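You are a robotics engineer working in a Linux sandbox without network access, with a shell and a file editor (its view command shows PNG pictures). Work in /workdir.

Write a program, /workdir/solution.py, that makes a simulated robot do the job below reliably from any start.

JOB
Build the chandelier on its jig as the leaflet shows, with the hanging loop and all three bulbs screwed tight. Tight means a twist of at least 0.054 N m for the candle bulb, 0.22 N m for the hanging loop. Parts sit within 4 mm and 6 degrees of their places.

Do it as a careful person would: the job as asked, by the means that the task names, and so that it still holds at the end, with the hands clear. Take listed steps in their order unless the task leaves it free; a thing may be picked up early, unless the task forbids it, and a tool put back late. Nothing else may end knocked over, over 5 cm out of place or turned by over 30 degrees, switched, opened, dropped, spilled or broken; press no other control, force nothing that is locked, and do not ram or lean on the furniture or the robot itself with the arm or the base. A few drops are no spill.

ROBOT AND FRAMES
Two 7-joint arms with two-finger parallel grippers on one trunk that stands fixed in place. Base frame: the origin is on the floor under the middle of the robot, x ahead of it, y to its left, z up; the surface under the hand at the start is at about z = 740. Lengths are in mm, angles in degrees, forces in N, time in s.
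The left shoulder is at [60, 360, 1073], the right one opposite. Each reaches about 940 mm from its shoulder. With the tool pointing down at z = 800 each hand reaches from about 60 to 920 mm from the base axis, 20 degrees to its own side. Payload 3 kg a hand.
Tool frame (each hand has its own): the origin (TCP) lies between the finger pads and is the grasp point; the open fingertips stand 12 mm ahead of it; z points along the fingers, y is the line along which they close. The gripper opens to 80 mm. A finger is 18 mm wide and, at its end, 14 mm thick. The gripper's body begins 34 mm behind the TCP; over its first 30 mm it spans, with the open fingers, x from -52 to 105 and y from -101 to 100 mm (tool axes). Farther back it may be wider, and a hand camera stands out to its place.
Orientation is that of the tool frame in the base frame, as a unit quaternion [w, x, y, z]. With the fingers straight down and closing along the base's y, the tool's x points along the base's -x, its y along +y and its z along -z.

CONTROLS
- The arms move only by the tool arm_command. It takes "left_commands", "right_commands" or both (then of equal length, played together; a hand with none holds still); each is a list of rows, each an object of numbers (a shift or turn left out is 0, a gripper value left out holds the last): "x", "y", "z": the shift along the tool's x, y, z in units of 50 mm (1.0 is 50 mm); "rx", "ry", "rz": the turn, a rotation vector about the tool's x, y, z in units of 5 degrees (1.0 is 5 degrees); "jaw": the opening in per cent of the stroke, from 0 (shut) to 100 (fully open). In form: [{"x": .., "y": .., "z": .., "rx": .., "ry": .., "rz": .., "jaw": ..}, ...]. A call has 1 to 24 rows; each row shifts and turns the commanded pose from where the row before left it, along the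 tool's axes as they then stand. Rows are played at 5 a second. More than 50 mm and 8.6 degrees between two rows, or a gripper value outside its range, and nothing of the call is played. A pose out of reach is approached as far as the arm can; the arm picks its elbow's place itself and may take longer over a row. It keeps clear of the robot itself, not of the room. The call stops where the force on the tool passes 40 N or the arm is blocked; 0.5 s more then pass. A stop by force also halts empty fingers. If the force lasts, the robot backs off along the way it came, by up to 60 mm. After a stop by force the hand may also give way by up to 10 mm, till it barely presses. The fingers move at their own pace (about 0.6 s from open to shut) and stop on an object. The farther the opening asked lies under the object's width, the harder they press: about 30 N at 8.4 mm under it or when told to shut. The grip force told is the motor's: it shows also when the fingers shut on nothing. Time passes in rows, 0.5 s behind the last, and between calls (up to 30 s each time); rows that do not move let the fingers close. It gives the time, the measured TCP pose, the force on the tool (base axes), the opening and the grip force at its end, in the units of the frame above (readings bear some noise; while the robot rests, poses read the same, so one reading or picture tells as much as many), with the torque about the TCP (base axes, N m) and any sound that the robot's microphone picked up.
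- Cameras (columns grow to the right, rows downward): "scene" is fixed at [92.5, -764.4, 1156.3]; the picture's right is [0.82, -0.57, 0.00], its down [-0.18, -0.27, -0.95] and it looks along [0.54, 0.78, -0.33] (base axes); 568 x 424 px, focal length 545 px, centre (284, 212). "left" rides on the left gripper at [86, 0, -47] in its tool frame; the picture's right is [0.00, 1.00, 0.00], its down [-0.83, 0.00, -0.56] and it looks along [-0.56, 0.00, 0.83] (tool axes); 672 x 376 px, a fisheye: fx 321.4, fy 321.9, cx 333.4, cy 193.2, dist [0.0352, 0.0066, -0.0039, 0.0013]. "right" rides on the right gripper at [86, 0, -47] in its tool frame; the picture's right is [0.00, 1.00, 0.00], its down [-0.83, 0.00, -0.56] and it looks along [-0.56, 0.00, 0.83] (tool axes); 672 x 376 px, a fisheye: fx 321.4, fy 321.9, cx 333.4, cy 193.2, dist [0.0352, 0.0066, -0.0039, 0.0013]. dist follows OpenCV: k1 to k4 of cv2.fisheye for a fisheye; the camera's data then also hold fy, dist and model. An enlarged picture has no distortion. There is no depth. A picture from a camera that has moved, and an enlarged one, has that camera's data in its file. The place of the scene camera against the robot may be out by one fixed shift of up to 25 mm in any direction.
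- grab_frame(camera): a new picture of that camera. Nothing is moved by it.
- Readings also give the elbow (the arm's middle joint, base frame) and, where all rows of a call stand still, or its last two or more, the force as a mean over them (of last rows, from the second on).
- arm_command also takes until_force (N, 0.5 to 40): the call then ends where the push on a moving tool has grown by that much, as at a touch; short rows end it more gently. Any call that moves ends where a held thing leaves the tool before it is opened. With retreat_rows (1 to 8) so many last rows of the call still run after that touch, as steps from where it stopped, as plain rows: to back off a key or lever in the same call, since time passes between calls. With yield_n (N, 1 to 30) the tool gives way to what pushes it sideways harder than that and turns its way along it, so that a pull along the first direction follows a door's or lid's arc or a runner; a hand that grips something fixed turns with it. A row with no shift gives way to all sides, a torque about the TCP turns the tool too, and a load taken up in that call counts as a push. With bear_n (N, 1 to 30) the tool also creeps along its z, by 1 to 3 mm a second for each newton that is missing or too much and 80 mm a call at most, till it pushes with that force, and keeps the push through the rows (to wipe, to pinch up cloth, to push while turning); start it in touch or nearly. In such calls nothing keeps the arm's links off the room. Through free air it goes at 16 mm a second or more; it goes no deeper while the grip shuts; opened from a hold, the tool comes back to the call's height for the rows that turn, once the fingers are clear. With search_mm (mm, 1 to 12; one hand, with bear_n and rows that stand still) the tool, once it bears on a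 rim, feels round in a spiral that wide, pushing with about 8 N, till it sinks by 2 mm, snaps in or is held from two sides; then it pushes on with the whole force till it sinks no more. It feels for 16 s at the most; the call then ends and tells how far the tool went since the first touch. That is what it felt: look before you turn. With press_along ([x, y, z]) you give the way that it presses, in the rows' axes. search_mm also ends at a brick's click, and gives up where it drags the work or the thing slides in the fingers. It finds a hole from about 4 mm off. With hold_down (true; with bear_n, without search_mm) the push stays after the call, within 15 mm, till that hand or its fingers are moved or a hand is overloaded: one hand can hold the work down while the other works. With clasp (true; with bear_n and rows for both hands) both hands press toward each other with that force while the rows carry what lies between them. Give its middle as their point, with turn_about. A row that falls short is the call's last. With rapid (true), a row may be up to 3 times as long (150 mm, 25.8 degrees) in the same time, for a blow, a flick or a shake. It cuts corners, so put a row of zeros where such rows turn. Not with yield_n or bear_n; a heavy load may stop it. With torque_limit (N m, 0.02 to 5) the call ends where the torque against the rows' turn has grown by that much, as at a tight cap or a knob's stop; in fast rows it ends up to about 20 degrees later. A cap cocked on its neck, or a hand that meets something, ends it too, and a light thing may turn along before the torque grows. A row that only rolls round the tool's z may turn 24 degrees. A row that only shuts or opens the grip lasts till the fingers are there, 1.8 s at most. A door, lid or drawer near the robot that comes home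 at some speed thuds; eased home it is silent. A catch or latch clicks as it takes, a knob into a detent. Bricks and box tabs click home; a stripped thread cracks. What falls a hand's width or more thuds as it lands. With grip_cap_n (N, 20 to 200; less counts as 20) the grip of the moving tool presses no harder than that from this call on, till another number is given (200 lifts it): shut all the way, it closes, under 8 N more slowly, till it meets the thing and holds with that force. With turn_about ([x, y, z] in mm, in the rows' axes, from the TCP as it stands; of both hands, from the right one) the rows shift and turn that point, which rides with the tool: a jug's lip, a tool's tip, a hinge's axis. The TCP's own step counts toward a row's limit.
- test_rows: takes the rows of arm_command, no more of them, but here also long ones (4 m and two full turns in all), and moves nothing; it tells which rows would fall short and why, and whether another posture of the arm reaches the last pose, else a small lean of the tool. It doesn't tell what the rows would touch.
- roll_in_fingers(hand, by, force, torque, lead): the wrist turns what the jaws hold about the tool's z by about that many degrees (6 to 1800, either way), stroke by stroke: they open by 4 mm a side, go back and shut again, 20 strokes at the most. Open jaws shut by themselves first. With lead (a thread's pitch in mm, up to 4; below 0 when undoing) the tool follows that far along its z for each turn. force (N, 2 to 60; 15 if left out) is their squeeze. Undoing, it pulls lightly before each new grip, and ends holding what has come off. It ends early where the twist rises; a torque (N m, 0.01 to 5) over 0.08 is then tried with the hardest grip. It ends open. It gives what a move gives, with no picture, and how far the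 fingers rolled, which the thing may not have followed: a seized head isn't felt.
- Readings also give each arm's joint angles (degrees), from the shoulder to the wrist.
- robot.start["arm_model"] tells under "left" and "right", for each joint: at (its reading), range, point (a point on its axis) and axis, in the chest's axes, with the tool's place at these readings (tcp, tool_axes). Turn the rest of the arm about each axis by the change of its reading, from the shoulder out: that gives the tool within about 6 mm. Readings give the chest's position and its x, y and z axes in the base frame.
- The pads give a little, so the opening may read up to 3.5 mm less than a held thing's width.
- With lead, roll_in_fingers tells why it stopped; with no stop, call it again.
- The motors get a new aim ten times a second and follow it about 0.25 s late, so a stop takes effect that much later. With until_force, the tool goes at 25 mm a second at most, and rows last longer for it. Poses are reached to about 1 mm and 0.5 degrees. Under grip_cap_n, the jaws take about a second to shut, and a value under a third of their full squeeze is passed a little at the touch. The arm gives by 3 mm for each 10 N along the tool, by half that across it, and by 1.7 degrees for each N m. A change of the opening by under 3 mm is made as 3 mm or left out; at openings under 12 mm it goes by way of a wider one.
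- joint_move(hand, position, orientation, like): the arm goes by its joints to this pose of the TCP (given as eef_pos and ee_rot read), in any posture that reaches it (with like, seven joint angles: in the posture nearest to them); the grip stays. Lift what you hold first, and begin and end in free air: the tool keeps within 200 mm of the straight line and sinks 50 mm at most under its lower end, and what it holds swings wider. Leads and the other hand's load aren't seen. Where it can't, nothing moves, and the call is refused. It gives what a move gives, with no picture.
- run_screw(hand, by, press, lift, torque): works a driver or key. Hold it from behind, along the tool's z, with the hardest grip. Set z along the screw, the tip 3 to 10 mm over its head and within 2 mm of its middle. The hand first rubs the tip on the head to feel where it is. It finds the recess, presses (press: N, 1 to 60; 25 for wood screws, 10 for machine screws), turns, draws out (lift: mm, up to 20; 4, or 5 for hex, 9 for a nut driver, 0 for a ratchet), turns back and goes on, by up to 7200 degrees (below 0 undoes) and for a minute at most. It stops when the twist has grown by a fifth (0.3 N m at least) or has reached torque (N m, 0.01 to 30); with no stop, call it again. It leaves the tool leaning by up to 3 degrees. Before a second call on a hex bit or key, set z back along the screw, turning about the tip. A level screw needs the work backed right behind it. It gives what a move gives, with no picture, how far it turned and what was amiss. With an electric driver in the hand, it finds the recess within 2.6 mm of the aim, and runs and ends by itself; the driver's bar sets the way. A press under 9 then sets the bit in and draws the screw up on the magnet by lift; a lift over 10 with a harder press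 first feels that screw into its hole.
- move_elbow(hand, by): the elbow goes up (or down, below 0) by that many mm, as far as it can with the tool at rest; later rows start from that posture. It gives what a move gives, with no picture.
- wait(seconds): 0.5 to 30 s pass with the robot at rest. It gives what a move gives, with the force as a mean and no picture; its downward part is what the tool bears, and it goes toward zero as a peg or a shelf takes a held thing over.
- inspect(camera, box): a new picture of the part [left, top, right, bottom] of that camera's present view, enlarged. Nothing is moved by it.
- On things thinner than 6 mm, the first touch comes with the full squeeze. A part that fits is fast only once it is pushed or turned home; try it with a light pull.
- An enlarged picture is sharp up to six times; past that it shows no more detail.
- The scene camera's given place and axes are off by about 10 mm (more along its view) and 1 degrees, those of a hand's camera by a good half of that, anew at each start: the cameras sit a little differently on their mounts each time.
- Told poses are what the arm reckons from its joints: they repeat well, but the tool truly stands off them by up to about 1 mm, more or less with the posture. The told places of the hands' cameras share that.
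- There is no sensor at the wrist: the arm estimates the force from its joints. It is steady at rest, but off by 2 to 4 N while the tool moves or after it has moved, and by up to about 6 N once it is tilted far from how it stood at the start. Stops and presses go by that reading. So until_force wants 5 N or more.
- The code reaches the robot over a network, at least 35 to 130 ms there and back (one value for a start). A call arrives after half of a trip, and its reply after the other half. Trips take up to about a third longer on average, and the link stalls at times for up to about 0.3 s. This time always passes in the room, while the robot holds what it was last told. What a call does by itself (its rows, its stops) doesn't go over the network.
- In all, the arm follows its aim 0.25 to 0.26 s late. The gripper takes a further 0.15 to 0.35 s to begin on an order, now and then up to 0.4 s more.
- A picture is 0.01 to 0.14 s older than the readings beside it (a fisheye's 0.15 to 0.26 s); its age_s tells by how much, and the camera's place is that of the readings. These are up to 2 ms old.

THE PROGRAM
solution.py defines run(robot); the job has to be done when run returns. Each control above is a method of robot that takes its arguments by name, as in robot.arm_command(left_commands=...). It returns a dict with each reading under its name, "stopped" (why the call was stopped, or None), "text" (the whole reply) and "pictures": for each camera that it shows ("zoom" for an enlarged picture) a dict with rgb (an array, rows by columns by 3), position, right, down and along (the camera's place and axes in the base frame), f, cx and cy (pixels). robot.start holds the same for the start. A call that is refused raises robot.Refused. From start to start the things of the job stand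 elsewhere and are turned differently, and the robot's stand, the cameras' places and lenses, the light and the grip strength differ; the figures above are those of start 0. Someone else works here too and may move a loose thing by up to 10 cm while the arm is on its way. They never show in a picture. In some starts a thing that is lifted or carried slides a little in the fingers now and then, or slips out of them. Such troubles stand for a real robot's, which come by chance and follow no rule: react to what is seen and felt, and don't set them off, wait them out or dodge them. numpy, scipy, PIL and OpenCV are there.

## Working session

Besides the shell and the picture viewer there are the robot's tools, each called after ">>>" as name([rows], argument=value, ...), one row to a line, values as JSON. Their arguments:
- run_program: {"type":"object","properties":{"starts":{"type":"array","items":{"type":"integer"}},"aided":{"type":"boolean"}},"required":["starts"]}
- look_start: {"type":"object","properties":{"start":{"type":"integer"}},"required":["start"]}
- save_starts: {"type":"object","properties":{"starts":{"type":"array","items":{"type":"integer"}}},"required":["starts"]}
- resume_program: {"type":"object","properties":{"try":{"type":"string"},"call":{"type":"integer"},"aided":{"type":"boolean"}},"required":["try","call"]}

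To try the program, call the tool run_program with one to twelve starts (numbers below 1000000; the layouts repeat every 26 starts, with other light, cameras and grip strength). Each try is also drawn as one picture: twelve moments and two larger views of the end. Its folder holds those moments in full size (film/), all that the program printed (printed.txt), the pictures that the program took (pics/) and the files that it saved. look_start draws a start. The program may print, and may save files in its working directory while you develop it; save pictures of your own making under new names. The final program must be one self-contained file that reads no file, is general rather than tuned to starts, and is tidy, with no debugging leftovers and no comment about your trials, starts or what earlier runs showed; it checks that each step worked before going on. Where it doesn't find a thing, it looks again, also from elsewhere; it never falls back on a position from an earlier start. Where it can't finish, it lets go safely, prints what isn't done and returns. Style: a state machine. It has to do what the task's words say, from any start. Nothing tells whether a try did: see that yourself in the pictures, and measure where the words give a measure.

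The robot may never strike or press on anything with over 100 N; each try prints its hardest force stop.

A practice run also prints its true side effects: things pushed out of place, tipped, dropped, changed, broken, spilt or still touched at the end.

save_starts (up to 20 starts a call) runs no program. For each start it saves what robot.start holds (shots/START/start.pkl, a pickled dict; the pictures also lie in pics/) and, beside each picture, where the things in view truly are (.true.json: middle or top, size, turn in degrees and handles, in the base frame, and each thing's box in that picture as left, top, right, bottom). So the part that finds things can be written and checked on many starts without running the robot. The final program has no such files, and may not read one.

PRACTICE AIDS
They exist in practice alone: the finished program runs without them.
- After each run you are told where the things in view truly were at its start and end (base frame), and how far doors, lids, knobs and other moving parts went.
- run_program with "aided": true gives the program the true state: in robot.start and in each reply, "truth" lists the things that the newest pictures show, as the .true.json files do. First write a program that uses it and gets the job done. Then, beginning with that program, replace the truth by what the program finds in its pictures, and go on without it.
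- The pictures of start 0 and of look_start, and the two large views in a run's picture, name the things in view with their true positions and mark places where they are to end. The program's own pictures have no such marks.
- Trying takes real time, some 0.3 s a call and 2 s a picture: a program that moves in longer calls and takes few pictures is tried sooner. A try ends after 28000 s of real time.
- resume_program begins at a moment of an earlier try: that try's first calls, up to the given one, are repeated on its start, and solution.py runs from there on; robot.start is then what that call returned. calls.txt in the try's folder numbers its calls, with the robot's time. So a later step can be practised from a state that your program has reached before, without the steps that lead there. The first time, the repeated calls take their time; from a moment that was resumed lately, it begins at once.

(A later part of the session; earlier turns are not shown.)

>>> run_program(starts=[260,262,265,267,274,275,277,279,282,284], aided=false)

```text
start 260: the program ran to its end; ended at 2286 s after 1527 calls; force stops 0; side effects: none; picture: runs/050_start260/film.png
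truly, at the start (base frame, mm): chandelier arm middle [617.0, 260.0, 803.0], turned -180.0 degrees; brass cup middle [712.0, 140.0, 747.0], turned 63.0 degrees; candle sleeve middle [559.0, 208.0, 765.0], turned 174.0 degrees; glass shade middle [758.0, 26.0, 795.0], turned 4.0 degrees; chandelier arm middle [617.0, 330.0, 803.0], turned -180.0 degrees; brass cup middle [593.0, 505.0, 747.0], turned -75.0 degrees; candle sleeve middle [411.0, -19.0, 765.0], turned 6.0 degrees; glass shade middle [484.0, -97.0, 795.0], turned -119.0 degrees; chandelier arm middle [617.0, 400.0, 803.0], turned -180.0 degrees; brass cup middle [416.0, 482.0, 747.0], turned 149.0 degrees; candle sleeve middle [477.0, 330.0, 765.0], turned 36.0 degrees; glass shade middle [450.0, -208.0, 795.0], turned 84.0 degrees; hub cover middle [676.0, -363.0, 755.0], turned -179.0 degrees; stem column middle [374.0, -183.0, 777.0], turned -20.0 degrees; brass collar middle [614.0, -80.0, 752.0], turned 87.0 degrees; candle bulb middle [419.0, 97.0, 756.0], turned -26.0 degrees
truly, at the end (base frame, mm): chandelier arm middle [522.0, 117.0, 819.0], turned 120.0 degrees; brass cup middle [499.0, -57.0, 823.0], turned 37.0 degrees; candle sleeve middle [498.0, -58.0, 846.0], turned 106.0 degrees; glass shade middle [499.0, -57.0, 875.0], turned 152.0 degrees; chandelier arm middle [522.0, -17.0, 818.0], turned -120.0 degrees; brass cup middle [684.0, 50.0, 824.0], turned -124.0 degrees; candle sleeve middle [499.0, 158.0, 847.0], turned 146.0 degrees; glass shade middle [499.0, 159.0, 877.0], turned 72.0 degrees; chandelier arm middle [638.0, 50.0, 818.0], turned 0.0 degrees; brass cup middle [499.0, 158.0, 825.0], turned -170.0 degrees; candle sleeve middle [684.0, 50.0, 846.0], turned 45.0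 degrees; glass shade middle [684.0, 50.0, 876.0], turned -24.0 degrees; hub cover middle [560.0, 50.0, 827.0], turned 41.0 degrees; stem column middle [560.0, 51.0, 879.0], turned 100.0 degrees; brass collar middle [560.0, 51.0, 929.0], turned 36.0 degrees; candle bulb middle [498.0, 158.0, 892.0], turned 127.0 degrees
The chandelier is built.

start 262: the program ran to its end; ended at 2396 s after 1549 calls; force stops 1, the hardest at 40 N; side effects: none; picture: runs/050_start262/film.png
truly, at the start (base frame, mm): chandelier arm middle [617.0, 160.0, 803.0], turned -180.0 degrees; brass cup middle [574.0, 418.0, 747.0], turned 115.0 degrees; candle sleeve middle [552.0, -172.0, 765.0], turned 64.0 degrees; glass shade middle [707.0, -182.0, 795.0], turned -17.0 degrees; chandelier arm middle [617.0, 230.0, 803.0], turned -180.0 degrees; brass cup middle [475.0, 128.0, 747.0], turned -108.0 degrees; candle sleeve middle [375.0, 14.0, 765.0], turned 95.0 degrees; glass shade middle [750.0, -287.0, 795.0], turned -92.0 degrees; chandelier arm middle [617.0, 300.0, 803.0], turned -180.0 degrees; brass cup middle [457.0, 340.0, 747.0], turned -73.0 degrees; candle sleeve middle [435.0, 203.0, 765.0], turned -180.0 degrees; glass shade middle [713.0, -473.0, 795.0], turned 175.0 degrees; hub cover middle [454.0, -28.0, 755.0], turned -17.0 degrees; stem column middle [538.0, -457.0, 777.0], turned -28.0 degrees; brass collar middle [508.0, -353.0, 752.0], turned 23.0 degrees; candle bulb middle [639.0, -44.0, 757.0], turned -147.0 degrees
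truly, at the end (base frame, mm): chandelier arm middle [637.0, -50.0, 818.0], turned 0.0 degrees; brass cup middle [500.0, -158.0, 823.0], turned 127.0 degrees; candle sleeve middle [497.0, 58.0, 845.0], turned 145.0 degrees; glass shade middle [498.0, 58.0, 875.0], turned -16.0 degrees; chandelier arm middle [522.0, -117.0, 818.0], turned -120.0 degrees; brass cup middle [684.0, -50.0, 824.0], turned 84.0 degrees; candle sleeve middle [499.0, -158.0, 846.0], turned 65.0 degrees; glass shade middle [683.0, -49.0, 876.0], turned 70.0 degrees; chandelier arm middle [520.0, 17.0, 818.0], turned 121.0 degrees; brass cup middle [497.0, 57.0, 823.0], turned -110.0 degrees; candle sleeve middle [684.0, -50.0, 847.0], turned 62.0 degrees; glass shade middle [499.0, -159.0, 875.0], turned 105.0 degrees; hub cover middle [560.0, -50.0, 827.0], turned -76.0 degrees; stem column middle [560.0, -50.0, 879.0], turned 15.0 degrees; brass collar middle [560.0, -51.0, 929.0], turned 55.0 degrees; candle bulb middle [685.0, -50.0, 892.0], turned -119.0 degrees
The chandelier is built.

start 265: the program ran to its end; ended at 2546 s after 1640 calls; force stops 0; side effects: none; picture: runs/050_start265/film.png
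truly, at the start (base frame, mm): chandelier arm middle [717.0, 210.0, 803.0], turned -180.0 degrees; brass cup middle [689.0, 130.0, 747.0], turned 119.0 degrees; candle sleeve middle [460.0, 242.0, 765.0], turned 174.0 degrees; glass shade middle [775.0, -458.0, 795.0], turned 132.0 degrees; chandelier arm middle [717.0, 280.0, 803.0], turned -180.0 degrees; brass cup middle [503.0, 64.0, 747.0], turned 76.0 degrees; candle sleeve middle [835.0, 78.0, 765.0], turned -85.0 degrees; glass shade middle [810.0, -109.0, 795.0], turned 11.0 degrees; chandelier arm middle [717.0, 350.0, 803.0], turned -180.0 degrees; brass cup middle [552.0, 380.0, 747.0], turned -41.0 degrees; candle sleeve middle [847.0, 396.0, 765.0], turned 93.0 degrees; glass shade middle [801.0, -267.0, 795.0], turned -5.0 degrees; hub cover middle [579.0, -178.0, 755.0], turned -125.0 degrees; stem column middle [516.0, -71.0, 777.0], turned 138.0 degrees; brass collar middle [743.0, -144.0, 752.0], turned 171.0 degrees; candle bulb middle [863.0, -290.0, 757.0], turned 153.0 degrees
truly, at the end (base frame, mm): chandelier arm middle [737.0, 0.0, 819.0], turned -1.0 degrees; brass cup middle [598.0, -107.0, 824.0], turned -78.0 degrees; candle sleeve middle [784.0, -1.0, 847.0], turned -156.0 degrees; glass shade middle [599.0, 108.0, 876.0], turned -37.0 degrees; chandelier arm middle [621.0, 67.0, 818.0], turned 120.0 degrees; brass cup middle [599.0, 108.0, 824.0], turned -92.0 degrees; candle sleeve middle [598.0, -107.0, 846.0], turned 28.0 degrees; glass shade middle [598.0, -106.0, 876.0], turned 70.0 degrees; chandelier arm middle [621.0, -67.0, 818.0], turned -121.0 degrees; brass cup middle [784.0, -1.0, 825.0], turned 41.0 degrees; candle sleeve middle [599.0, 108.0, 846.0], turned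 -115.0 degrees; glass shade middle [785.0, -1.0, 877.0], turned 32.0 degrees; hub cover middle [660.0, 0.0, 827.0], turned 4.0 degrees; stem column middle [660.0, 0.0, 879.0], turned -26.0 degrees; brass collar middle [660.0, 0.0, 929.0], turned -128.0 degrees; candle bulb middle [597.0, -108.0, 892.0], turned -26.0 degrees
The chandelier is built.

start 267: the program ran to its end; ended at 2369 s after 1587 calls; force stops 0; side effects: none; picture: runs/050_start267/film.png
truly, at the start (base frame, mm): chandelier arm middle [567.0, 110.0, 803.0], turned -180.0 degrees; brass cup middle [412.0, 121.0, 747.0], turned -29.0 degrees; candle sleeve middle [343.0, -155.0, 765.0], turned -18.0 degrees; glass shade middle [512.0, -239.0, 795.0], turned -44.0 degrees; chandelier arm middle [567.0, 180.0, 803.0], turned -180.0 degrees; brass cup middle [633.0, -86.0, 747.0], turned -163.0 degrees; candle sleeve middle [634.0, -14.0, 765.0], turned -162.0 degrees; glass shade middle [710.0, -371.0, 795.0], turned 96.0 degrees; chandelier arm middle [567.0, 250.0, 803.0], turned -180.0 degrees; brass cup middle [406.0, 270.0, 747.0], turned -19.0 degrees; candle sleeve middle [380.0, 47.0, 765.0], turned 23.0 degrees; glass shade middle [539.0, -563.0, 795.0], turned -38.0 degrees; hub cover middle [402.0, -289.0, 755.0], turned 31.0 degrees; stem column middle [401.0, -192.0, 777.0], turned 34.0 degrees; brass collar middle [662.0, -299.0, 752.0], turned -94.0 degrees; candle bulb middle [743.0, -473.0, 757.0], turned 21.0 degrees
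truly, at the end (base frame, mm): chandelier arm middle [471.0, -167.0, 818.0], turned -121.0 degrees; brass cup middle [633.0, -101.0, 824.0], turned -50.0 degrees; candle sleeve middle [634.0, -101.0, 847.0], turned 33.0 degrees; glass shade middle [449.0, -208.0, 876.0], turned 135.0 degrees; chandelier arm middle [472.0, -34.0, 819.0], turned 119.0 degrees; brass cup middle [448.0, 7.0, 825.0], turned -60.0 degrees; candle sleeve middle [449.0, 7.0, 848.0], turned -150.0 degrees; glass shade middle [632.0, -101.0, 876.0], turned 153.0 degrees; chandelier arm middle [587.0, -100.0, 818.0], turned 0.0 degrees; brass cup middle [447.0, -207.0, 824.0], turned -180.0 degrees; candle sleeve middle [448.0, -208.0, 847.0], turned -149.0 degrees; glass shade middle [448.0, 6.0, 877.0], turned 44.0 degrees; hub cover middle [510.0, -101.0, 827.0], turned 60.0 degrees; stem column middle [510.0, -101.0, 879.0], turned 84.0 degrees; brass collar middle [510.0, -101.0, 929.0], turned -148.0 degrees; candle bulb middle [635.0, -101.0, 892.0], turned 7.0 degrees
The chandelier is built.

start 274: the program ran to its end; ended at 2229 s after 1448 calls; force stops 0; side effects: none; picture: runs/050_start274/film.png
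truly, at the start (base frame, mm): chandelier arm middle [617.0, 160.0, 803.0], turned -180.0 degrees; brass cup middle [696.0, -37.0, 747.0], turned 73.0 degrees; candle sleeve middle [405.0, 36.0, 765.0], turned -25.0 degrees; glass shade middle [806.0, -192.0, 795.0], turned 102.0 degrees; chandelier arm middle [617.0, 230.0, 803.0], turned -180.0 degrees; brass cup middle [409.0, 128.0, 747.0], turned -160.0 degrees; candle sleeve middle [421.0, -35.0, 765.0], turned 39.0 degrees; glass shade middle [689.0, -235.0, 795.0], turned 114.0 degrees; chandelier arm middle [617.0, 300.0, 803.0], turned -180.0 degrees; brass cup middle [531.0, 407.0, 747.0], turned -119.0 degrees; candle sleeve middle [612.0, 382.0, 765.0], turned 128.0 degrees; glass shade middle [664.0, -333.0, 795.0], turned 90.0 degrees; hub cover middle [468.0, -285.0, 755.0], turned -93.0 degrees; stem column middle [566.0, -170.0, 777.0], turned 37.0 degrees; brass collar middle [372.0, -435.0, 752.0], turned -170.0 degrees; candle bulb middle [469.0, -468.0, 757.0], turned -75.0 degrees
truly, at the end (base frame, mm): chandelier arm middle [521.0, 16.0, 819.0], turned 120.0 degrees; brass cup middle [498.0, 57.0, 825.0], turned -17.0 degrees; candle sleeve middle [498.0, 57.0, 847.0], turned -25.0 degrees; glass shade middle [496.0, -158.0, 875.0], turned -67.0 degrees; chandelier arm middle [521.0, -117.0, 818.0], turned -120.0 degrees; brass cup middle [684.0, -49.0, 823.0], turned 73.0 degrees; candle sleeve middle [497.0, -157.0, 846.0], turned -129.0 degrees; glass shade middle [685.0, -48.0, 875.0], turned -135.0 degrees; chandelier arm middle [637.0, -50.0, 818.0], turned 0.0 degrees; brass cup middle [497.0, -158.0, 823.0], turned 53.0 degrees; candle sleeve middle [684.0, -49.0, 846.0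], turned -31.0 degrees; glass shade middle [499.0, 57.0, 877.0], turned 102.0 degrees; hub cover middle [560.0, -50.0, 827.0], turned 49.0 degrees; stem column middle [559.0, -50.0, 879.0], turned -31.0 degrees; brass collar middle [559.0, -50.0, 929.0], turned -129.0 degrees; candle bulb middle [685.0, -50.0, 891.0], turned 87.0 degrees
The chandelier is built.

start 275: the program ran to its end; ended at 2955 s after 1908 calls; force stops 0; side effects: none; picture: runs/050_start275/film.png
truly, at the start (base frame, mm): chandelier arm middle [717.0, 160.0, 803.0], turned -180.0 degrees; brass cup middle [602.0, 245.0, 747.0], turned -100.0 degrees; candle sleeve middle [772.0, -65.0, 765.0], turned -9.0 degrees; glass shade middle [770.0, -138.0, 795.0], turned -39.0 degrees; chandelier arm middle [717.0, 230.0, 803.0], turned -180.0 degrees; brass cup middle [507.0, 260.0, 747.0], turned 126.0 degrees; candle sleeve middle [611.0, 319.0, 765.0], turned -136.0 degrees; glass shade middle [867.0, -138.0, 795.0], turned 100.0 degrees; chandelier arm middle [717.0, 300.0, 803.0], turned -180.0 degrees; brass cup middle [815.0, 43.0, 747.0], turned 79.0 degrees; candle sleeve middle [687.0, 76.0, 765.0], turned 23.0 degrees; glass shade middle [771.0, -284.0, 795.0], turned -131.0 degrees; hub cover middle [587.0, -334.0, 755.0], turned -18.0 degrees; stem column middle [819.0, -457.0, 777.0], turned 126.0 degrees; brass collar middle [478.0, -317.0, 752.0], turned 76.0 degrees; candle bulb middle [532.0, -96.0, 757.0], turned 1.0 degrees
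truly, at the end (base frame, mm): chandelier arm middle [737.0, -50.0, 819.0], turned -1.0 degrees; brass cup middle [598.0, 58.0, 824.0], turned -58.0 degrees; candle sleeve middle [784.0, -50.0, 848.0], turned -127.0 degrees; glass shade middle [599.0, 59.0, 876.0], turned 98.0 degrees; chandelier arm middle [621.0, 17.0, 818.0], turned 120.0 degrees; brass cup middle [598.0, -158.0, 824.0], turned -34.0 degrees; candle sleeve middle [598.0, 58.0, 847.0], turned 55.0 degrees; glass shade middle [598.0, -157.0, 876.0], turned 161.0 degrees; chandelier arm middle [622.0, -117.0, 818.0], turned -120.0 degrees; brass cup middle [783.0, -51.0, 825.0], turned -59.0 degrees; candle sleeve middle [598.0, -158.0, 847.0], turned 174.0 degrees; glass shade middle [782.0, -51.0, 877.0], turned -27.0 degrees; hub cover middle [660.0, -50.0, 827.0], turned -13.0 degrees; stem column middle [660.0, -49.0, 879.0], turned -55.0 degrees; brass collar middle [660.0, -49.0, 929.0], turned 124.0 degrees; candle bulb middle [598.0, -158.0, 892.0], turned -143.0 degrees
The chandelier is built.

start 277: the program ran to its end; ended at 2336 s after 1511 calls; force stops 0; side effects: none; picture: runs/050_start277/film.png
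truly, at the start (base frame, mm): chandelier arm middle [617.0, 210.0, 803.0], turned -180.0 degrees; brass cup middle [379.0, 232.0, 747.0], turned -97.0 degrees; candle sleeve middle [632.0, 119.0, 765.0], turned 162.0 degrees; glass shade middle [767.0, -77.0, 795.0], turned -82.0 degrees; chandelier arm middle [617.0, 280.0, 803.0], turned -180.0 degrees; brass cup middle [474.0, 255.0, 747.0], turned 170.0 degrees; candle sleeve middle [404.0, 311.0, 765.0], turned -157.0 degrees; glass shade middle [808.0, -303.0, 795.0], turned -80.0 degrees; chandelier arm middle [617.0, 350.0, 803.0], turned -180.0 degrees; brass cup middle [519.0, 492.0, 747.0], turned 162.0 degrees; candle sleeve middle [404.0, 416.0, 765.0], turned -70.0 degrees; glass shade middle [662.0, -402.0, 795.0], turned -13.0 degrees; hub cover middle [739.0, 21.0, 755.0], turned 161.0 degrees; stem column middle [482.0, -284.0, 777.0], turned 37.0 degrees; brass collar middle [434.0, -449.0, 752.0], turned -78.0 degrees; candle bulb middle [559.0, 102.0, 756.0], turned 101.0 degrees
truly, at the end (base frame, mm): chandelier arm middle [522.0, 67.0, 819.0], turned 120.0 degrees; brass cup middle [499.0, 108.0, 825.0], turned 125.0 degrees; candle sleeve middle [497.0, -106.0, 847.0], turned 115.0 degrees; glass shade middle [497.0, -107.0, 876.0], turned -154.0 degrees; chandelier arm middle [521.0, -67.0, 818.0], turned -121.0 degrees; brass cup middle [497.0, -106.0, 824.0], turned -118.0 degrees; candle sleeve middle [499.0, 108.0, 848.0], turned -175.0 degrees; glass shade middle [499.0, 107.0, 877.0], turned -165.0 degrees; chandelier arm middle [637.0, 1.0, 818.0], turned 0.0 degrees; brass cup middle [684.0, 1.0, 824.0], turned -166.0 degrees; candle sleeve middle [684.0, 1.0, 847.0],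 turned -18.0 degrees; glass shade middle [684.0, 2.0, 876.0], turned -171.0 degrees; hub cover middle [560.0, -1.0, 827.0], turned 90.0 degrees; stem column middle [560.0, 0.0, 879.0], turned 106.0 degrees; brass collar middle [560.0, 0.0, 929.0], turned -29.0 degrees; candle bulb middle [499.0, 108.0, 893.0], turned 93.0 degrees
The chandelier is built.

start 279: the program ran to its end; ended at 2445 s after 1573 calls; force stops 0; side effects: none; picture: runs/050_start279/film.png
truly, at the start (base frame, mm): chandelier arm middle [617.0, 260.0, 803.0], turned -180.0 degrees; brass cup middle [418.0, 12.0, 747.0], turned 153.0 degrees; candle sleeve middle [474.0, 422.0, 765.0], turned 138.0 degrees; glass shade middle [572.0, -53.0, 795.0], turned -176.0 degrees; chandelier arm middle [617.0, 330.0, 803.0], turned -180.0 degrees; brass cup middle [404.0, 378.0, 747.0], turned -88.0 degrees; candle sleeve middle [401.0, 106.0, 765.0], turned -165.0 degrees; glass shade middle [741.0, -227.0, 795.0], turned 175.0 degrees; chandelier arm middle [617.0, 400.0, 803.0], turned -180.0 degrees; brass cup middle [527.0, 161.0, 747.0], turned 125.0 degrees; candle sleeve middle [560.0, 448.0, 765.0], turned 86.0 degrees; glass shade middle [673.0, -127.0, 795.0], turned 47.0 degrees; hub cover middle [455.0, -182.0, 755.0], turned 39.0 degrees; stem column middle [445.0, -433.0, 777.0], turned 91.0 degrees; brass collar middle [744.0, -319.0, 752.0], turned -170.0 degrees; candle bulb middle [572.0, -116.0, 759.0], turned 125.0 degrees
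truly, at the end (base frame, mm): chandelier arm middle [522.0, 117.0, 818.0], turned 120.0 degrees; brass cup middle [684.0, 49.0, 824.0], turned -125.0 degrees; candle sleeve middle [498.0, -57.0, 847.0], turned 149.0 degrees; glass shade middle [498.0, -58.0, 877.0], turned -117.0 degrees; chandelier arm middle [521.0, -17.0, 819.0], turned -120.0 degrees; brass cup middle [498.0, -58.0, 825.0], turned -66.0 degrees; candle sleeve middle [497.0, 158.0, 846.0], turned 115.0 degrees; glass shade middle [683.0, 49.0, 876.0], turned 37.0 degrees; chandelier arm middle [637.0, 50.0, 818.0], turned 0.0 degrees; brass cup middle [498.0, 158.0, 824.0], turned 138.0 degrees; candle sleeve middle [684.0, 49.0, 847.0], turned 138.0 degrees; glass shade middle [498.0, 157.0, 876.0], turned 56.0 degrees; hub cover middle [561.0, 50.0, 827.0], turned -131.0 degrees; stem column middle [560.0, 50.0, 879.0], turned -129.0 degrees; brass collar middle [560.0, 50.0, 929.0], turned -132.0 degrees; candle bulb middle [498.0, -57.0, 893.0], turned -24.0 degrees
The chandelier is built.

start 282: the program ran to its end; ended at 2513 s after 1545 calls; force stops 0; side effects: none; picture: runs/050_start282/film.png
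truly, at the start (base frame, mm): chandelier arm middle [617.0, 310.0, 803.0], turned -180.0 degrees; brass cup middle [478.0, 250.0, 747.0], turned -133.0 degrees; candle sleeve middle [605.0, 235.0, 765.0], turned -29.0 degrees; glass shade middle [406.0, -307.0, 795.0], turned -91.0 degrees; chandelier arm middle [617.0, 380.0, 803.0], turned -180.0 degrees; brass cup middle [482.0, 413.0, 747.0], turned -78.0 degrees; candle sleeve middle [454.0, 50.0, 765.0], turned 16.0 degrees; glass shade middle [738.0, -112.0, 795.0], turned -96.0 degrees; chandelier arm middle [617.0, 450.0, 803.0], turned -180.0 degrees; brass cup middle [465.0, 520.0, 747.0], turned -95.0 degrees; candle sleeve middle [716.0, 199.0, 765.0], turned -37.0 degrees; glass shade middle [704.0, 68.0, 795.0], turned 75.0 degrees; hub cover middle [854.0, -123.0, 755.0], turned 115.0 degrees; stem column middle [640.0, -1.0, 777.0], turned 40.0 degrees; brass collar middle [376.0, -8.0, 752.0], turned 96.0 degrees; candle bulb middle [457.0, -16.0, 757.0], turned 26.0 degrees
truly, at the end (base frame, mm): chandelier arm middle [521.0, 167.0, 819.0], turned 120.0 degrees; brass cup middle [499.0, 208.0, 825.0], turned -141.0 degrees; candle sleeve middle [498.0, 207.0, 848.0], turned 83.0 degrees; glass shade middle [684.0, 101.0, 876.0], turned 100.0 degrees; chandelier arm middle [521.0, 33.0, 818.0], turned -120.0 degrees; brass cup middle [497.0, -7.0, 824.0], turned -157.0 degrees; candle sleeve middle [497.0, -7.0, 847.0], turned -103.0 degrees; glass shade middle [499.0, 207.0, 877.0], turned 77.0 degrees; chandelier arm middle [637.0, 101.0, 818.0], turned 0.0 degrees; brass cup middle [683.0, 101.0, 824.0], turned -84.0 degrees; candle sleeve middle [683.0, 100.0, 847.0], turned -47.0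 degrees; glass shade middle [496.0, -8.0, 876.0], turned -143.0 degrees; hub cover middle [560.0, 100.0, 827.0], turned 24.0 degrees; stem column middle [560.0, 100.0, 879.0], turned -111.0 degrees; brass collar middle [560.0, 100.0, 929.0], turned 33.0 degrees; candle bulb middle [684.0, 101.0, 892.0], turned 95.0 degrees
The chandelier is built.

start 284: the program ran to its end; ended at 2527 s after 1788 calls; force stops 0; side effects: none; picture: runs/050_start284/film.png
truly, at the start (base frame, mm): chandelier arm middle [667.0, 110.0, 803.0], turned -180.0 degrees; brass cup middle [540.0, 130.0, 747.0], turned -69.0 degrees; candle sleeve middle [509.0, 228.0, 765.0], turned 89.0 degrees; glass shade middle [788.0, -57.0, 795.0], turned 161.0 degrees; chandelier arm middle [667.0, 180.0, 803.0], turned -180.0 degrees; brass cup middle [501.0, 20.0, 747.0], turned -105.0 degrees; candle sleeve middle [421.0, 132.0, 765.0], turned -13.0 degrees; glass shade middle [603.0, -562.0, 795.0], turned 45.0 degrees; chandelier arm middle [667.0, 250.0, 803.0], turned -180.0 degrees; brass cup middle [599.0, 379.0, 747.0], turned 77.0 degrees; candle sleeve middle [438.0, -76.0, 765.0], turned 59.0 degrees; glass shade middle [731.0, -459.0, 795.0], turned -15.0 degrees; hub cover middle [713.0, -244.0, 755.0], turned 83.0 degrees; stem column middle [514.0, -114.0, 777.0], turned 151.0 degrees; brass collar middle [528.0, -381.0, 752.0], turned 172.0 degrees; candle bulb middle [886.0, -210.0, 756.0], turned -47.0 degrees
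truly, at the end (base frame, mm): chandelier arm middle [687.0, -100.0, 819.0], turned 0.0 degrees; brass cup middle [733.0, -100.0, 825.0], turned -68.0 degrees; candle sleeve middle [547.0, 6.0, 847.0], turned 82.0 degrees; glass shade middle [548.0, 6.0, 876.0], turned 172.0 degrees; chandelier arm middle [572.0, -167.0, 818.0], turned -120.0 degrees; brass cup middle [547.0, 6.0, 824.0], turned -129.0 degrees; candle sleeve middle [733.0, -100.0, 848.0], turned -12.0 degrees; glass shade middle [547.0, -208.0, 876.0], turned 85.0 degrees; chandelier arm middle [571.0, -34.0, 818.0], turned 121.0 degrees; brass cup middle [548.0, -208.0, 824.0], turned -103.0 degrees; candle sleeve middle [548.0, -208.0, 846.0], turned -178.0 degrees; glass shade middle [733.0, -100.0, 877.0], turned 176.0 degrees; hub cover middle [610.0, -100.0, 827.0], turned -95.0 degrees; stem column middle [609.0, -100.0, 879.0], turned -180.0 degrees; brass collar middle [609.0, -100.0, 929.0], turned -118.0 degrees; candle bulb middle [548.0, -208.0, 892.0], turned 42.0 degrees
The chandelier is built.
```

```bash
cd /workdir/tmp; cat > off2.py <<'E'
import numpy as np
R={
260:((560,50),[(522,117,819),(522,-17,818),(638,50,818)],[(499,-57,823),(684,50,824),(499,158,825)],[(498,-58,846),(499,158,847),(684,50,846)],[(499,-57,875),(499,159,877),(684,50,876)]),
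262:((560,-50),[(637,-50,818),(522,-117,818),(520,17,818)],[(500,-158,823),(684,-50,824),(497,57,823)],[(497,58,845),(499,-158,846),(684,-50,847)],[(498,58,875),(683,-49,876),(499,-159,875)]),
265:((660,0),[(737,0,819),(621,67,818),(621,-67,818)],[(598,-107,824),(599,108,824),(784,-1,825)],[(784,-1,847),(598,-107,846),(599,108,846)],[(599,108,876),(598,-106,876),(785,-1,877)]),
267:((510,-100),[(471,-167,818),(472,-34,819),(587,-100,818)],[(633,-101,824),(448,7,825),(447,-207,824)],[(634,-101,847),(449,7,848),(448,-208,847)],[(449,-208,876),(632,-101,876),(448,6,877)]),
274:((560,-50),[(521,16,819),(521,-117,818),(637,-50,818)],[(498,57,825),(684,-49,823),(497,-158,823)],[(498,57,847),(497,-157,846),(684,-49,846)],[(496,-158,875),(685,-48,875),(499,57,877)]),
275:((660,-50),[(737,-50,819),(621,17,818),(622,-117,818)],[(598,58,824),(598,-158,824),(783,-51,825)],[(784,-50,848),(598,58,847),(598,-158,847)],[(599,59,876),(598,-157,876),(782,-51,877)]),
277:((560,0),[(522,67,819),(521,-67,818),(637,1,818)],[(499,108,825),(497,-106,824),(684,1,824)],[(497,-106,847),(499,108,848),(684,1,847)],[(497,-107,876),(499,107,877),(684,2,876)]),
279:((560,50),[(522,117,818),(521,-17,819),(637,50,818)],[(684,49,824),(498,-58,825),(498,158,824)],[(498,-57,847),(497,158,846),(684,49,847)],[(498,-58,877),(683,49,876),(498,157,876)]),
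282:((560,100),[(521,167,819),(521,33,818),(637,101,818)],[(499,208,825),(497,-7,824),(683,101,824)],[(498,207,848),(497,-7,847),(683,100,847)],[(684,101,876),(499,207,877),(496,-8,876)]),
284:((610,-100),[(687,-100,819),(572,-167,818),(571,-34,818)],[(733,-100,825),(547,6,824),(548,-208,824)],[(547,6,847),(733,-100,848),(548,-208,846)],[(548,6,876),(547,-208,876),(733,-100,877)]),
}
for s,(j,*P) in R.items():
    o=[]
    for name,L,r,z in zip('arm cup sleeve shade'.split(),P,(77.3,124,124,124),(819,825.5,848,877.5)):
        m=0;m3=0
        for a in (0,120,240):
            u=np.array([np.cos(np.radians(a)),np.sin(np.radians(a))])
            p=min(L,key=lambda p:np.hypot(*(np.array(p[:2])-j-r*u))); d=np.hypot(*(np.array(p[:2])-j-r*u))
            m=max(m,d); m3=max(m3,np.hypot(d,p[2]-z))
        o.append('%s %.1f (3d %.1f)'%(name,m,m3))
    print(s,'  '.join(o))
E
python3 off2.py; cd ../runs; ls 050_start262; head -c 600 050_start262/calls.txt; for d in 050_start*; do echo "== $d"; grep -n -i "left the tool\|thud\|force on the tool\|passes 40\|blocked\|crack\|refused" $d/calls.txt | cut -c1-200 | head -12; done
```

```text
260 arm 0.7 (3d 1.2)  cup 1.2 (3d 2.7)  sleeve 1.2 (3d 2.1)  shade 1.9 (3d 2.7)
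262 arm 1.4 (3d 1.7)  cup 2.1 (3d 3.3)  sleeve 1.2 (3d 3.2)  shade 1.9 (3d 3.1)
265 arm 0.4 (3d 1.1)  cup 1.2 (3d 1.9)  sleeve 1.2 (3d 2.3)  shade 1.4 (3d 2.0)
267 arm 1.1 (3d 1.1)  cup 1.4 (3d 2.1)  sleeve 1.1 (3d 1.4)  shade 2.2 (3d 2.7)
274 arm 1.0 (3d 1.1)  cup 1.2 (3d 2.8)  sleeve 1.1 (3d 2.3)  shade 2.2 (3d 3.4)
275 arm 0.7 (3d 1.2)  cup 1.4 (3d 1.6)  sleeve 0.6 (3d 1.2)  shade 2.2 (3d 2.4)
277 arm 1.0 (3d 1.4)  cup 1.7 (3d 2.3)  sleeve 1.7 (3d 2.0)  shade 2.0 (3d 2.5)
279 arm 0.7 (3d 1.2)  cup 1.0 (3d 1.8)  sleeve 1.2 (3d 2.3)  shade 1.4 (3d 2.1)
282 arm 1.0 (3d 1.4)  cup 1.4 (3d 2.1)  sleeve 1.1 (3d 1.5)  shade 2.1 (3d 2.6)
284 arm 1.0 (3d 1.4)  cup 1.7 (3d 2.3)  sleeve 1.7 (3d 2.1)  shade 1.4 (3d 2.0)
calls.txt
film
film.png
pics
printed.txt
solution.py
1 0.1 s grab_frame
2 5.2 s test_rows
3 8.2 s arm_command
4 9.2 s joint_move
5 11.0 s arm_command
6 11.1 s test_rows
7 14.3 s arm_command
8 15.5 s joint_move
9 17.3 s arm_command
10 18.4 s wait
11 18.4 s inspect
12 18.5 s grab_frame
13 18.7 s test_rows
14 21.5 s arm_command
15 22.4 s joint_move
16 24.2 s arm_command
17 25.3 s wait
18 25.4 s inspect
19 25.5 s grab_frame
20 25.6 s test_rows
21 28.0 s arm_command
22 29.0 s joint_move
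23 30.8 s arm_command
24 31.9 s wait
25 31.9 s inspect
26 32.0 s grab_frame
27 32.2 s test_rows
28 35.0 s arm_command
29 36.8 s arm_command
30 37.8 s wait
31 37.9 s i== 050_start260
== 050_start262
== 050_start265
== 050_start267
== 050_start274
== 050_start275
== 050_start277
== 050_start279
== 050_start282
== 050_start284
```

```bash
cd /workdir/tmp; python3 - <<'E'
import cv2,glob,numpy as np
ims=[]
for d in sorted(glob.glob('/workdir/runs/050_start*')):
    im=cv2.imread(d+'/film.png'); 
    f=sorted(glob.glob(d+'/film/*'))
    last=[x for x in f if x.endswith('.png') or x.endswith('.jpg')]
    if not ims: print(last, im.shape)
    o=im[400:600,985:1255].copy(); o=cv2.resize(o,None,fx=1.5,fy=1.5); cv2.putText(o,d[-3:],(4,290),0,0.7,(0,255,255),2); ims.append(o)
while len(ims)%4: ims.append(0*ims[0])
cv2.imwrite('a.png',np.vstack([np.hstack(ims[i:i+4]) for i in range(0,len(ims),4)]))
E
```

```text
['/workdir/runs/050_start260/film/00_0s.png', '/workdir/runs/050_start260/film/01_54s.png', '/workdir/runs/050_start260/film/02_105s.png', '/workdir/runs/050_start260/film/03_226s.png', '/workdir/runs/050_start260/film/04_359s.png', '/workdir/runs/050_start260/film/05_551s.png', '/workdir/runs/050_start260/film/06_753s.png', '/workdir/runs/050_start260/film/07_931s.png', '/workdir/runs/050_start260/film/08_1151s.png', '/workdir/runs/050_start260/film/09_1573s.png', '/workdir/runs/050_start260/film/10_1943s.png', '/workdir/runs/050_start260/film/11_2286s.png'] (1000, 1280, 3)
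```

```bash
cd /workdir/tmp; cat sf.py; python3 - <<'E'
import cv2,glob,numpy as np
ims=[]
for d in sorted(glob.glob('/workdir/runs/050_start*')):
    im=cv2.imread(sorted(glob.glob(d+'/film/*.png'))[-1])
    if not ims: print(im.shape)
    o=cv2.resize(im,(448,334),interpolation=cv2.INTER_AREA); cv2.putText(o,d[-3:],(4,325),0,0.7,(0,255,255),2); ims.append(o)
while len(ims)%4: ims.append(0*ims[0])
cv2.imwrite('a.png',np.vstack([np.hstack(ims[i:i+4]) for i in range(0,len(ims),4)]))
E
cat ../runs/050_start262/printed.txt; grep -v "^[0-9]* [0-9.]* s [a-z_]*$" ../runs/050_start*/calls.txt | head -40
```

```text
# show best fit per picture
from show import *
def sf(run,ns,cols=3,size=450):
    F=pickle.load(open('/workdir/runs/%s/fits.pkl'%run,'rb')); ims=[]
    for n in ns:
        v=loadv(run,n); fs=[f for f in F if n in f[1] and f[0] in SHAPES]
        f=max(fs,key=lambda f:f[4]) if fs else None
        s=size*v.rgb.shape[1]/max(v.rgb.shape[:2])
        ims.append(label(overlay(v,[(SHAPES[f[0]],Pose(*f[3]))] if f else [],s,0.55),'%d %.2f'%(n,f[4] if f else 0)))
    mont(ims,cols,'a.png')
if __name__=='__main__':
    a=sys.argv; sf(a[1],[int(x) for x in a[4:]],int(a[2]),int(a[3]))
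(400, 640, 3)
The chandelier is built.
```

View /workdir/tmp/a.png

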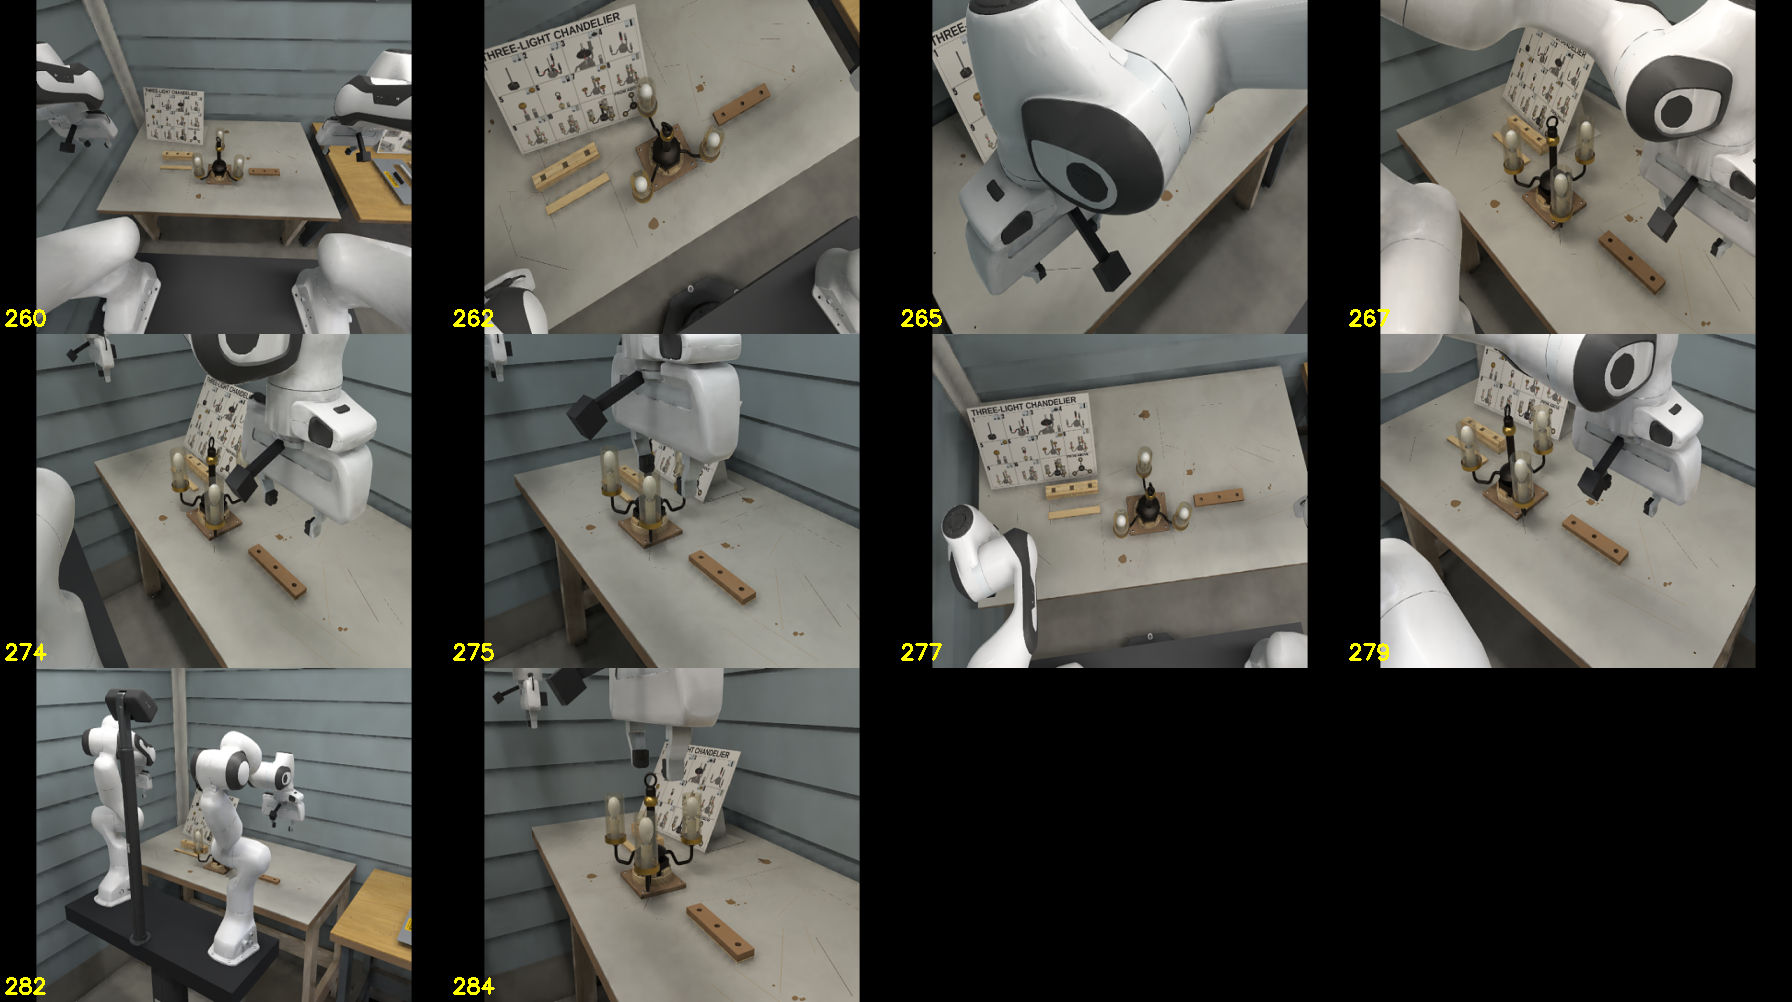

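```bash
cd /workdir/tmp; python3 - <<'E'
import glob
for d in sorted(glob.glob('/workdir/runs/050_start*')):
    C=[l.split() for l in open(d+'/calls.txt')]
    w=[int(c[0]) for c in C if c[3]=='wait']; g=[int(c[0]) for c in C if c[3]=='grab_frame']
    # end of survey: first long gap in grab_frames
    end=[a for a,b in zip(g,g[1:]+[9999]) if b-a>14][0]
    print(d[-3:],'survey ends',end,'waits',[x for x in w if x>end],'\n     frames',[x for x in g if x>end])
E
python3 - <<'E'
import cv2,glob,numpy as np
ims=[cv2.imread('/workdir/runs/050_start%d/film.png'%s)[600:] for s in (265,282)]
cv2.imwrite('/workdir/tmp/a.png',np.vstack(ims))
E
```

```text
260 survey ends 167 waits [168, 169, 170, 171, 172, 173, 174, 175, 176, 177, 178] 
     frames [1000]
262 survey ends 83 waits [96, 103, 109, 115, 122, 129, 136, 144, 150, 156, 161, 167, 169, 170, 171, 172, 173, 174, 175, 176, 177, 178, 179] 
     frames [98, 105, 111, 117, 124, 131, 138, 145, 151, 157, 162, 168]
265 survey ends 167 waits [168, 169, 170, 171, 172, 173, 174, 175, 176, 177, 178, 710] 
     frames []
267 survey ends 83 waits [97, 104, 111, 118, 125, 132, 139, 147, 153, 159, 164, 171, 173, 174, 175, 176, 177, 178, 179, 180, 181, 182, 183, 1372, 1376, 1381, 1387, 1395, 1397] 
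     frames [99, 106, 113, 120, 127, 134, 141, 148, 154, 160, 165, 172, 655, 1377, 1382, 1388, 1396]
274 survey ends 82 waits [95, 102, 109, 116, 123, 130, 137, 145, 151, 157, 162, 168, 170, 171, 172, 173, 174, 175, 176, 177, 178, 179, 180] 
     frames [97, 104, 111, 118, 125, 132, 139, 146, 152, 158, 163, 169]
275 survey ends 168 waits [169, 170, 171, 172, 173, 174, 175, 176, 177, 178, 179, 249] 
     frames []
277 survey ends 168 waits [169, 170, 171, 172, 173, 174, 175, 176, 177, 178, 179, 184, 189, 195, 200, 206, 220, 225, 231, 236, 242, 244] 
     frames [185, 190, 196, 201, 207, 221, 226, 232, 237, 243]
279 survey ends 83 waits [96, 103, 110, 116, 123, 129, 136, 144, 150, 156, 161, 167, 169, 170, 171, 172, 173, 174, 175, 176, 177, 178, 179] 
     frames [98, 105, 112, 118, 125, 131, 138, 145, 151, 157, 162, 168, 1136]
282 survey ends 169 waits [170, 171, 172, 173, 174, 175, 176, 177, 178, 179, 180] 
     frames [226, 1175]
284 survey ends 164 waits [165, 166, 167, 168, 169, 170, 171, 172, 173, 174, 175] 
     frames []
```

View /workdir/tmp/a.png

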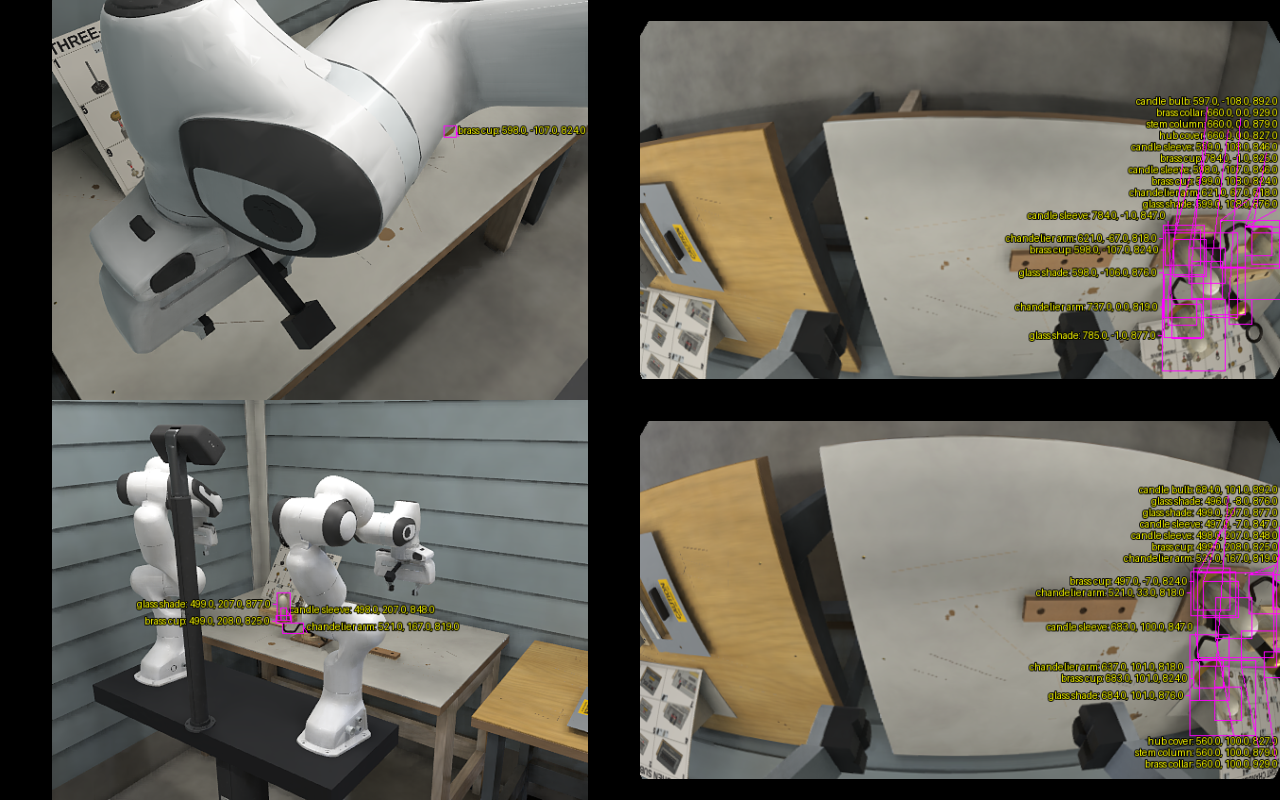

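```bash
cd /workdir/tmp; python3 - <<'E'
import cv2,glob,numpy as np,os
def pics(s): return sorted((int(os.path.basename(f).split('_')[0]),f) for f in glob.glob('/workdir/runs/050_start%d/pics/*.png'%s))
def tile(f,t,S):
    im=cv2.imread(f); k=S/max(im.shape[:2]); im=cv2.resize(im,None,fx=k,fy=k,interpolation=cv2.INTER_AREA)
    o=np.zeros((S,S,3),np.uint8); o[:im.shape[0],:im.shape[1]]=im[:S,:S]; cv2.putText(o,t,(4,16),0,0.5,(0,255,255),2); return o
rows=[]
for s,n in ((265,710),(267,1372),(275,249)):
    P=pics(s); i=[k for k,(m,f) in enumerate(P) if m>n][0]
    rows.append(np.hstack([tile(f,'%d:%d'%(s,m),230) for m,f in P[i-3:i+4]]))
cv2.imwrite('a.png',np.vstack(rows))
rows=[]
for s in (260,262,265,267,274,275,277,279,282,284):
    rows.append(np.vstack([tile(f,'%d:%d'%(s,m),170) for m,f in pics(s)[-3:]]))
cv2.imwrite('b.png',np.hstack(rows))
E
```

```text
(no output)
```

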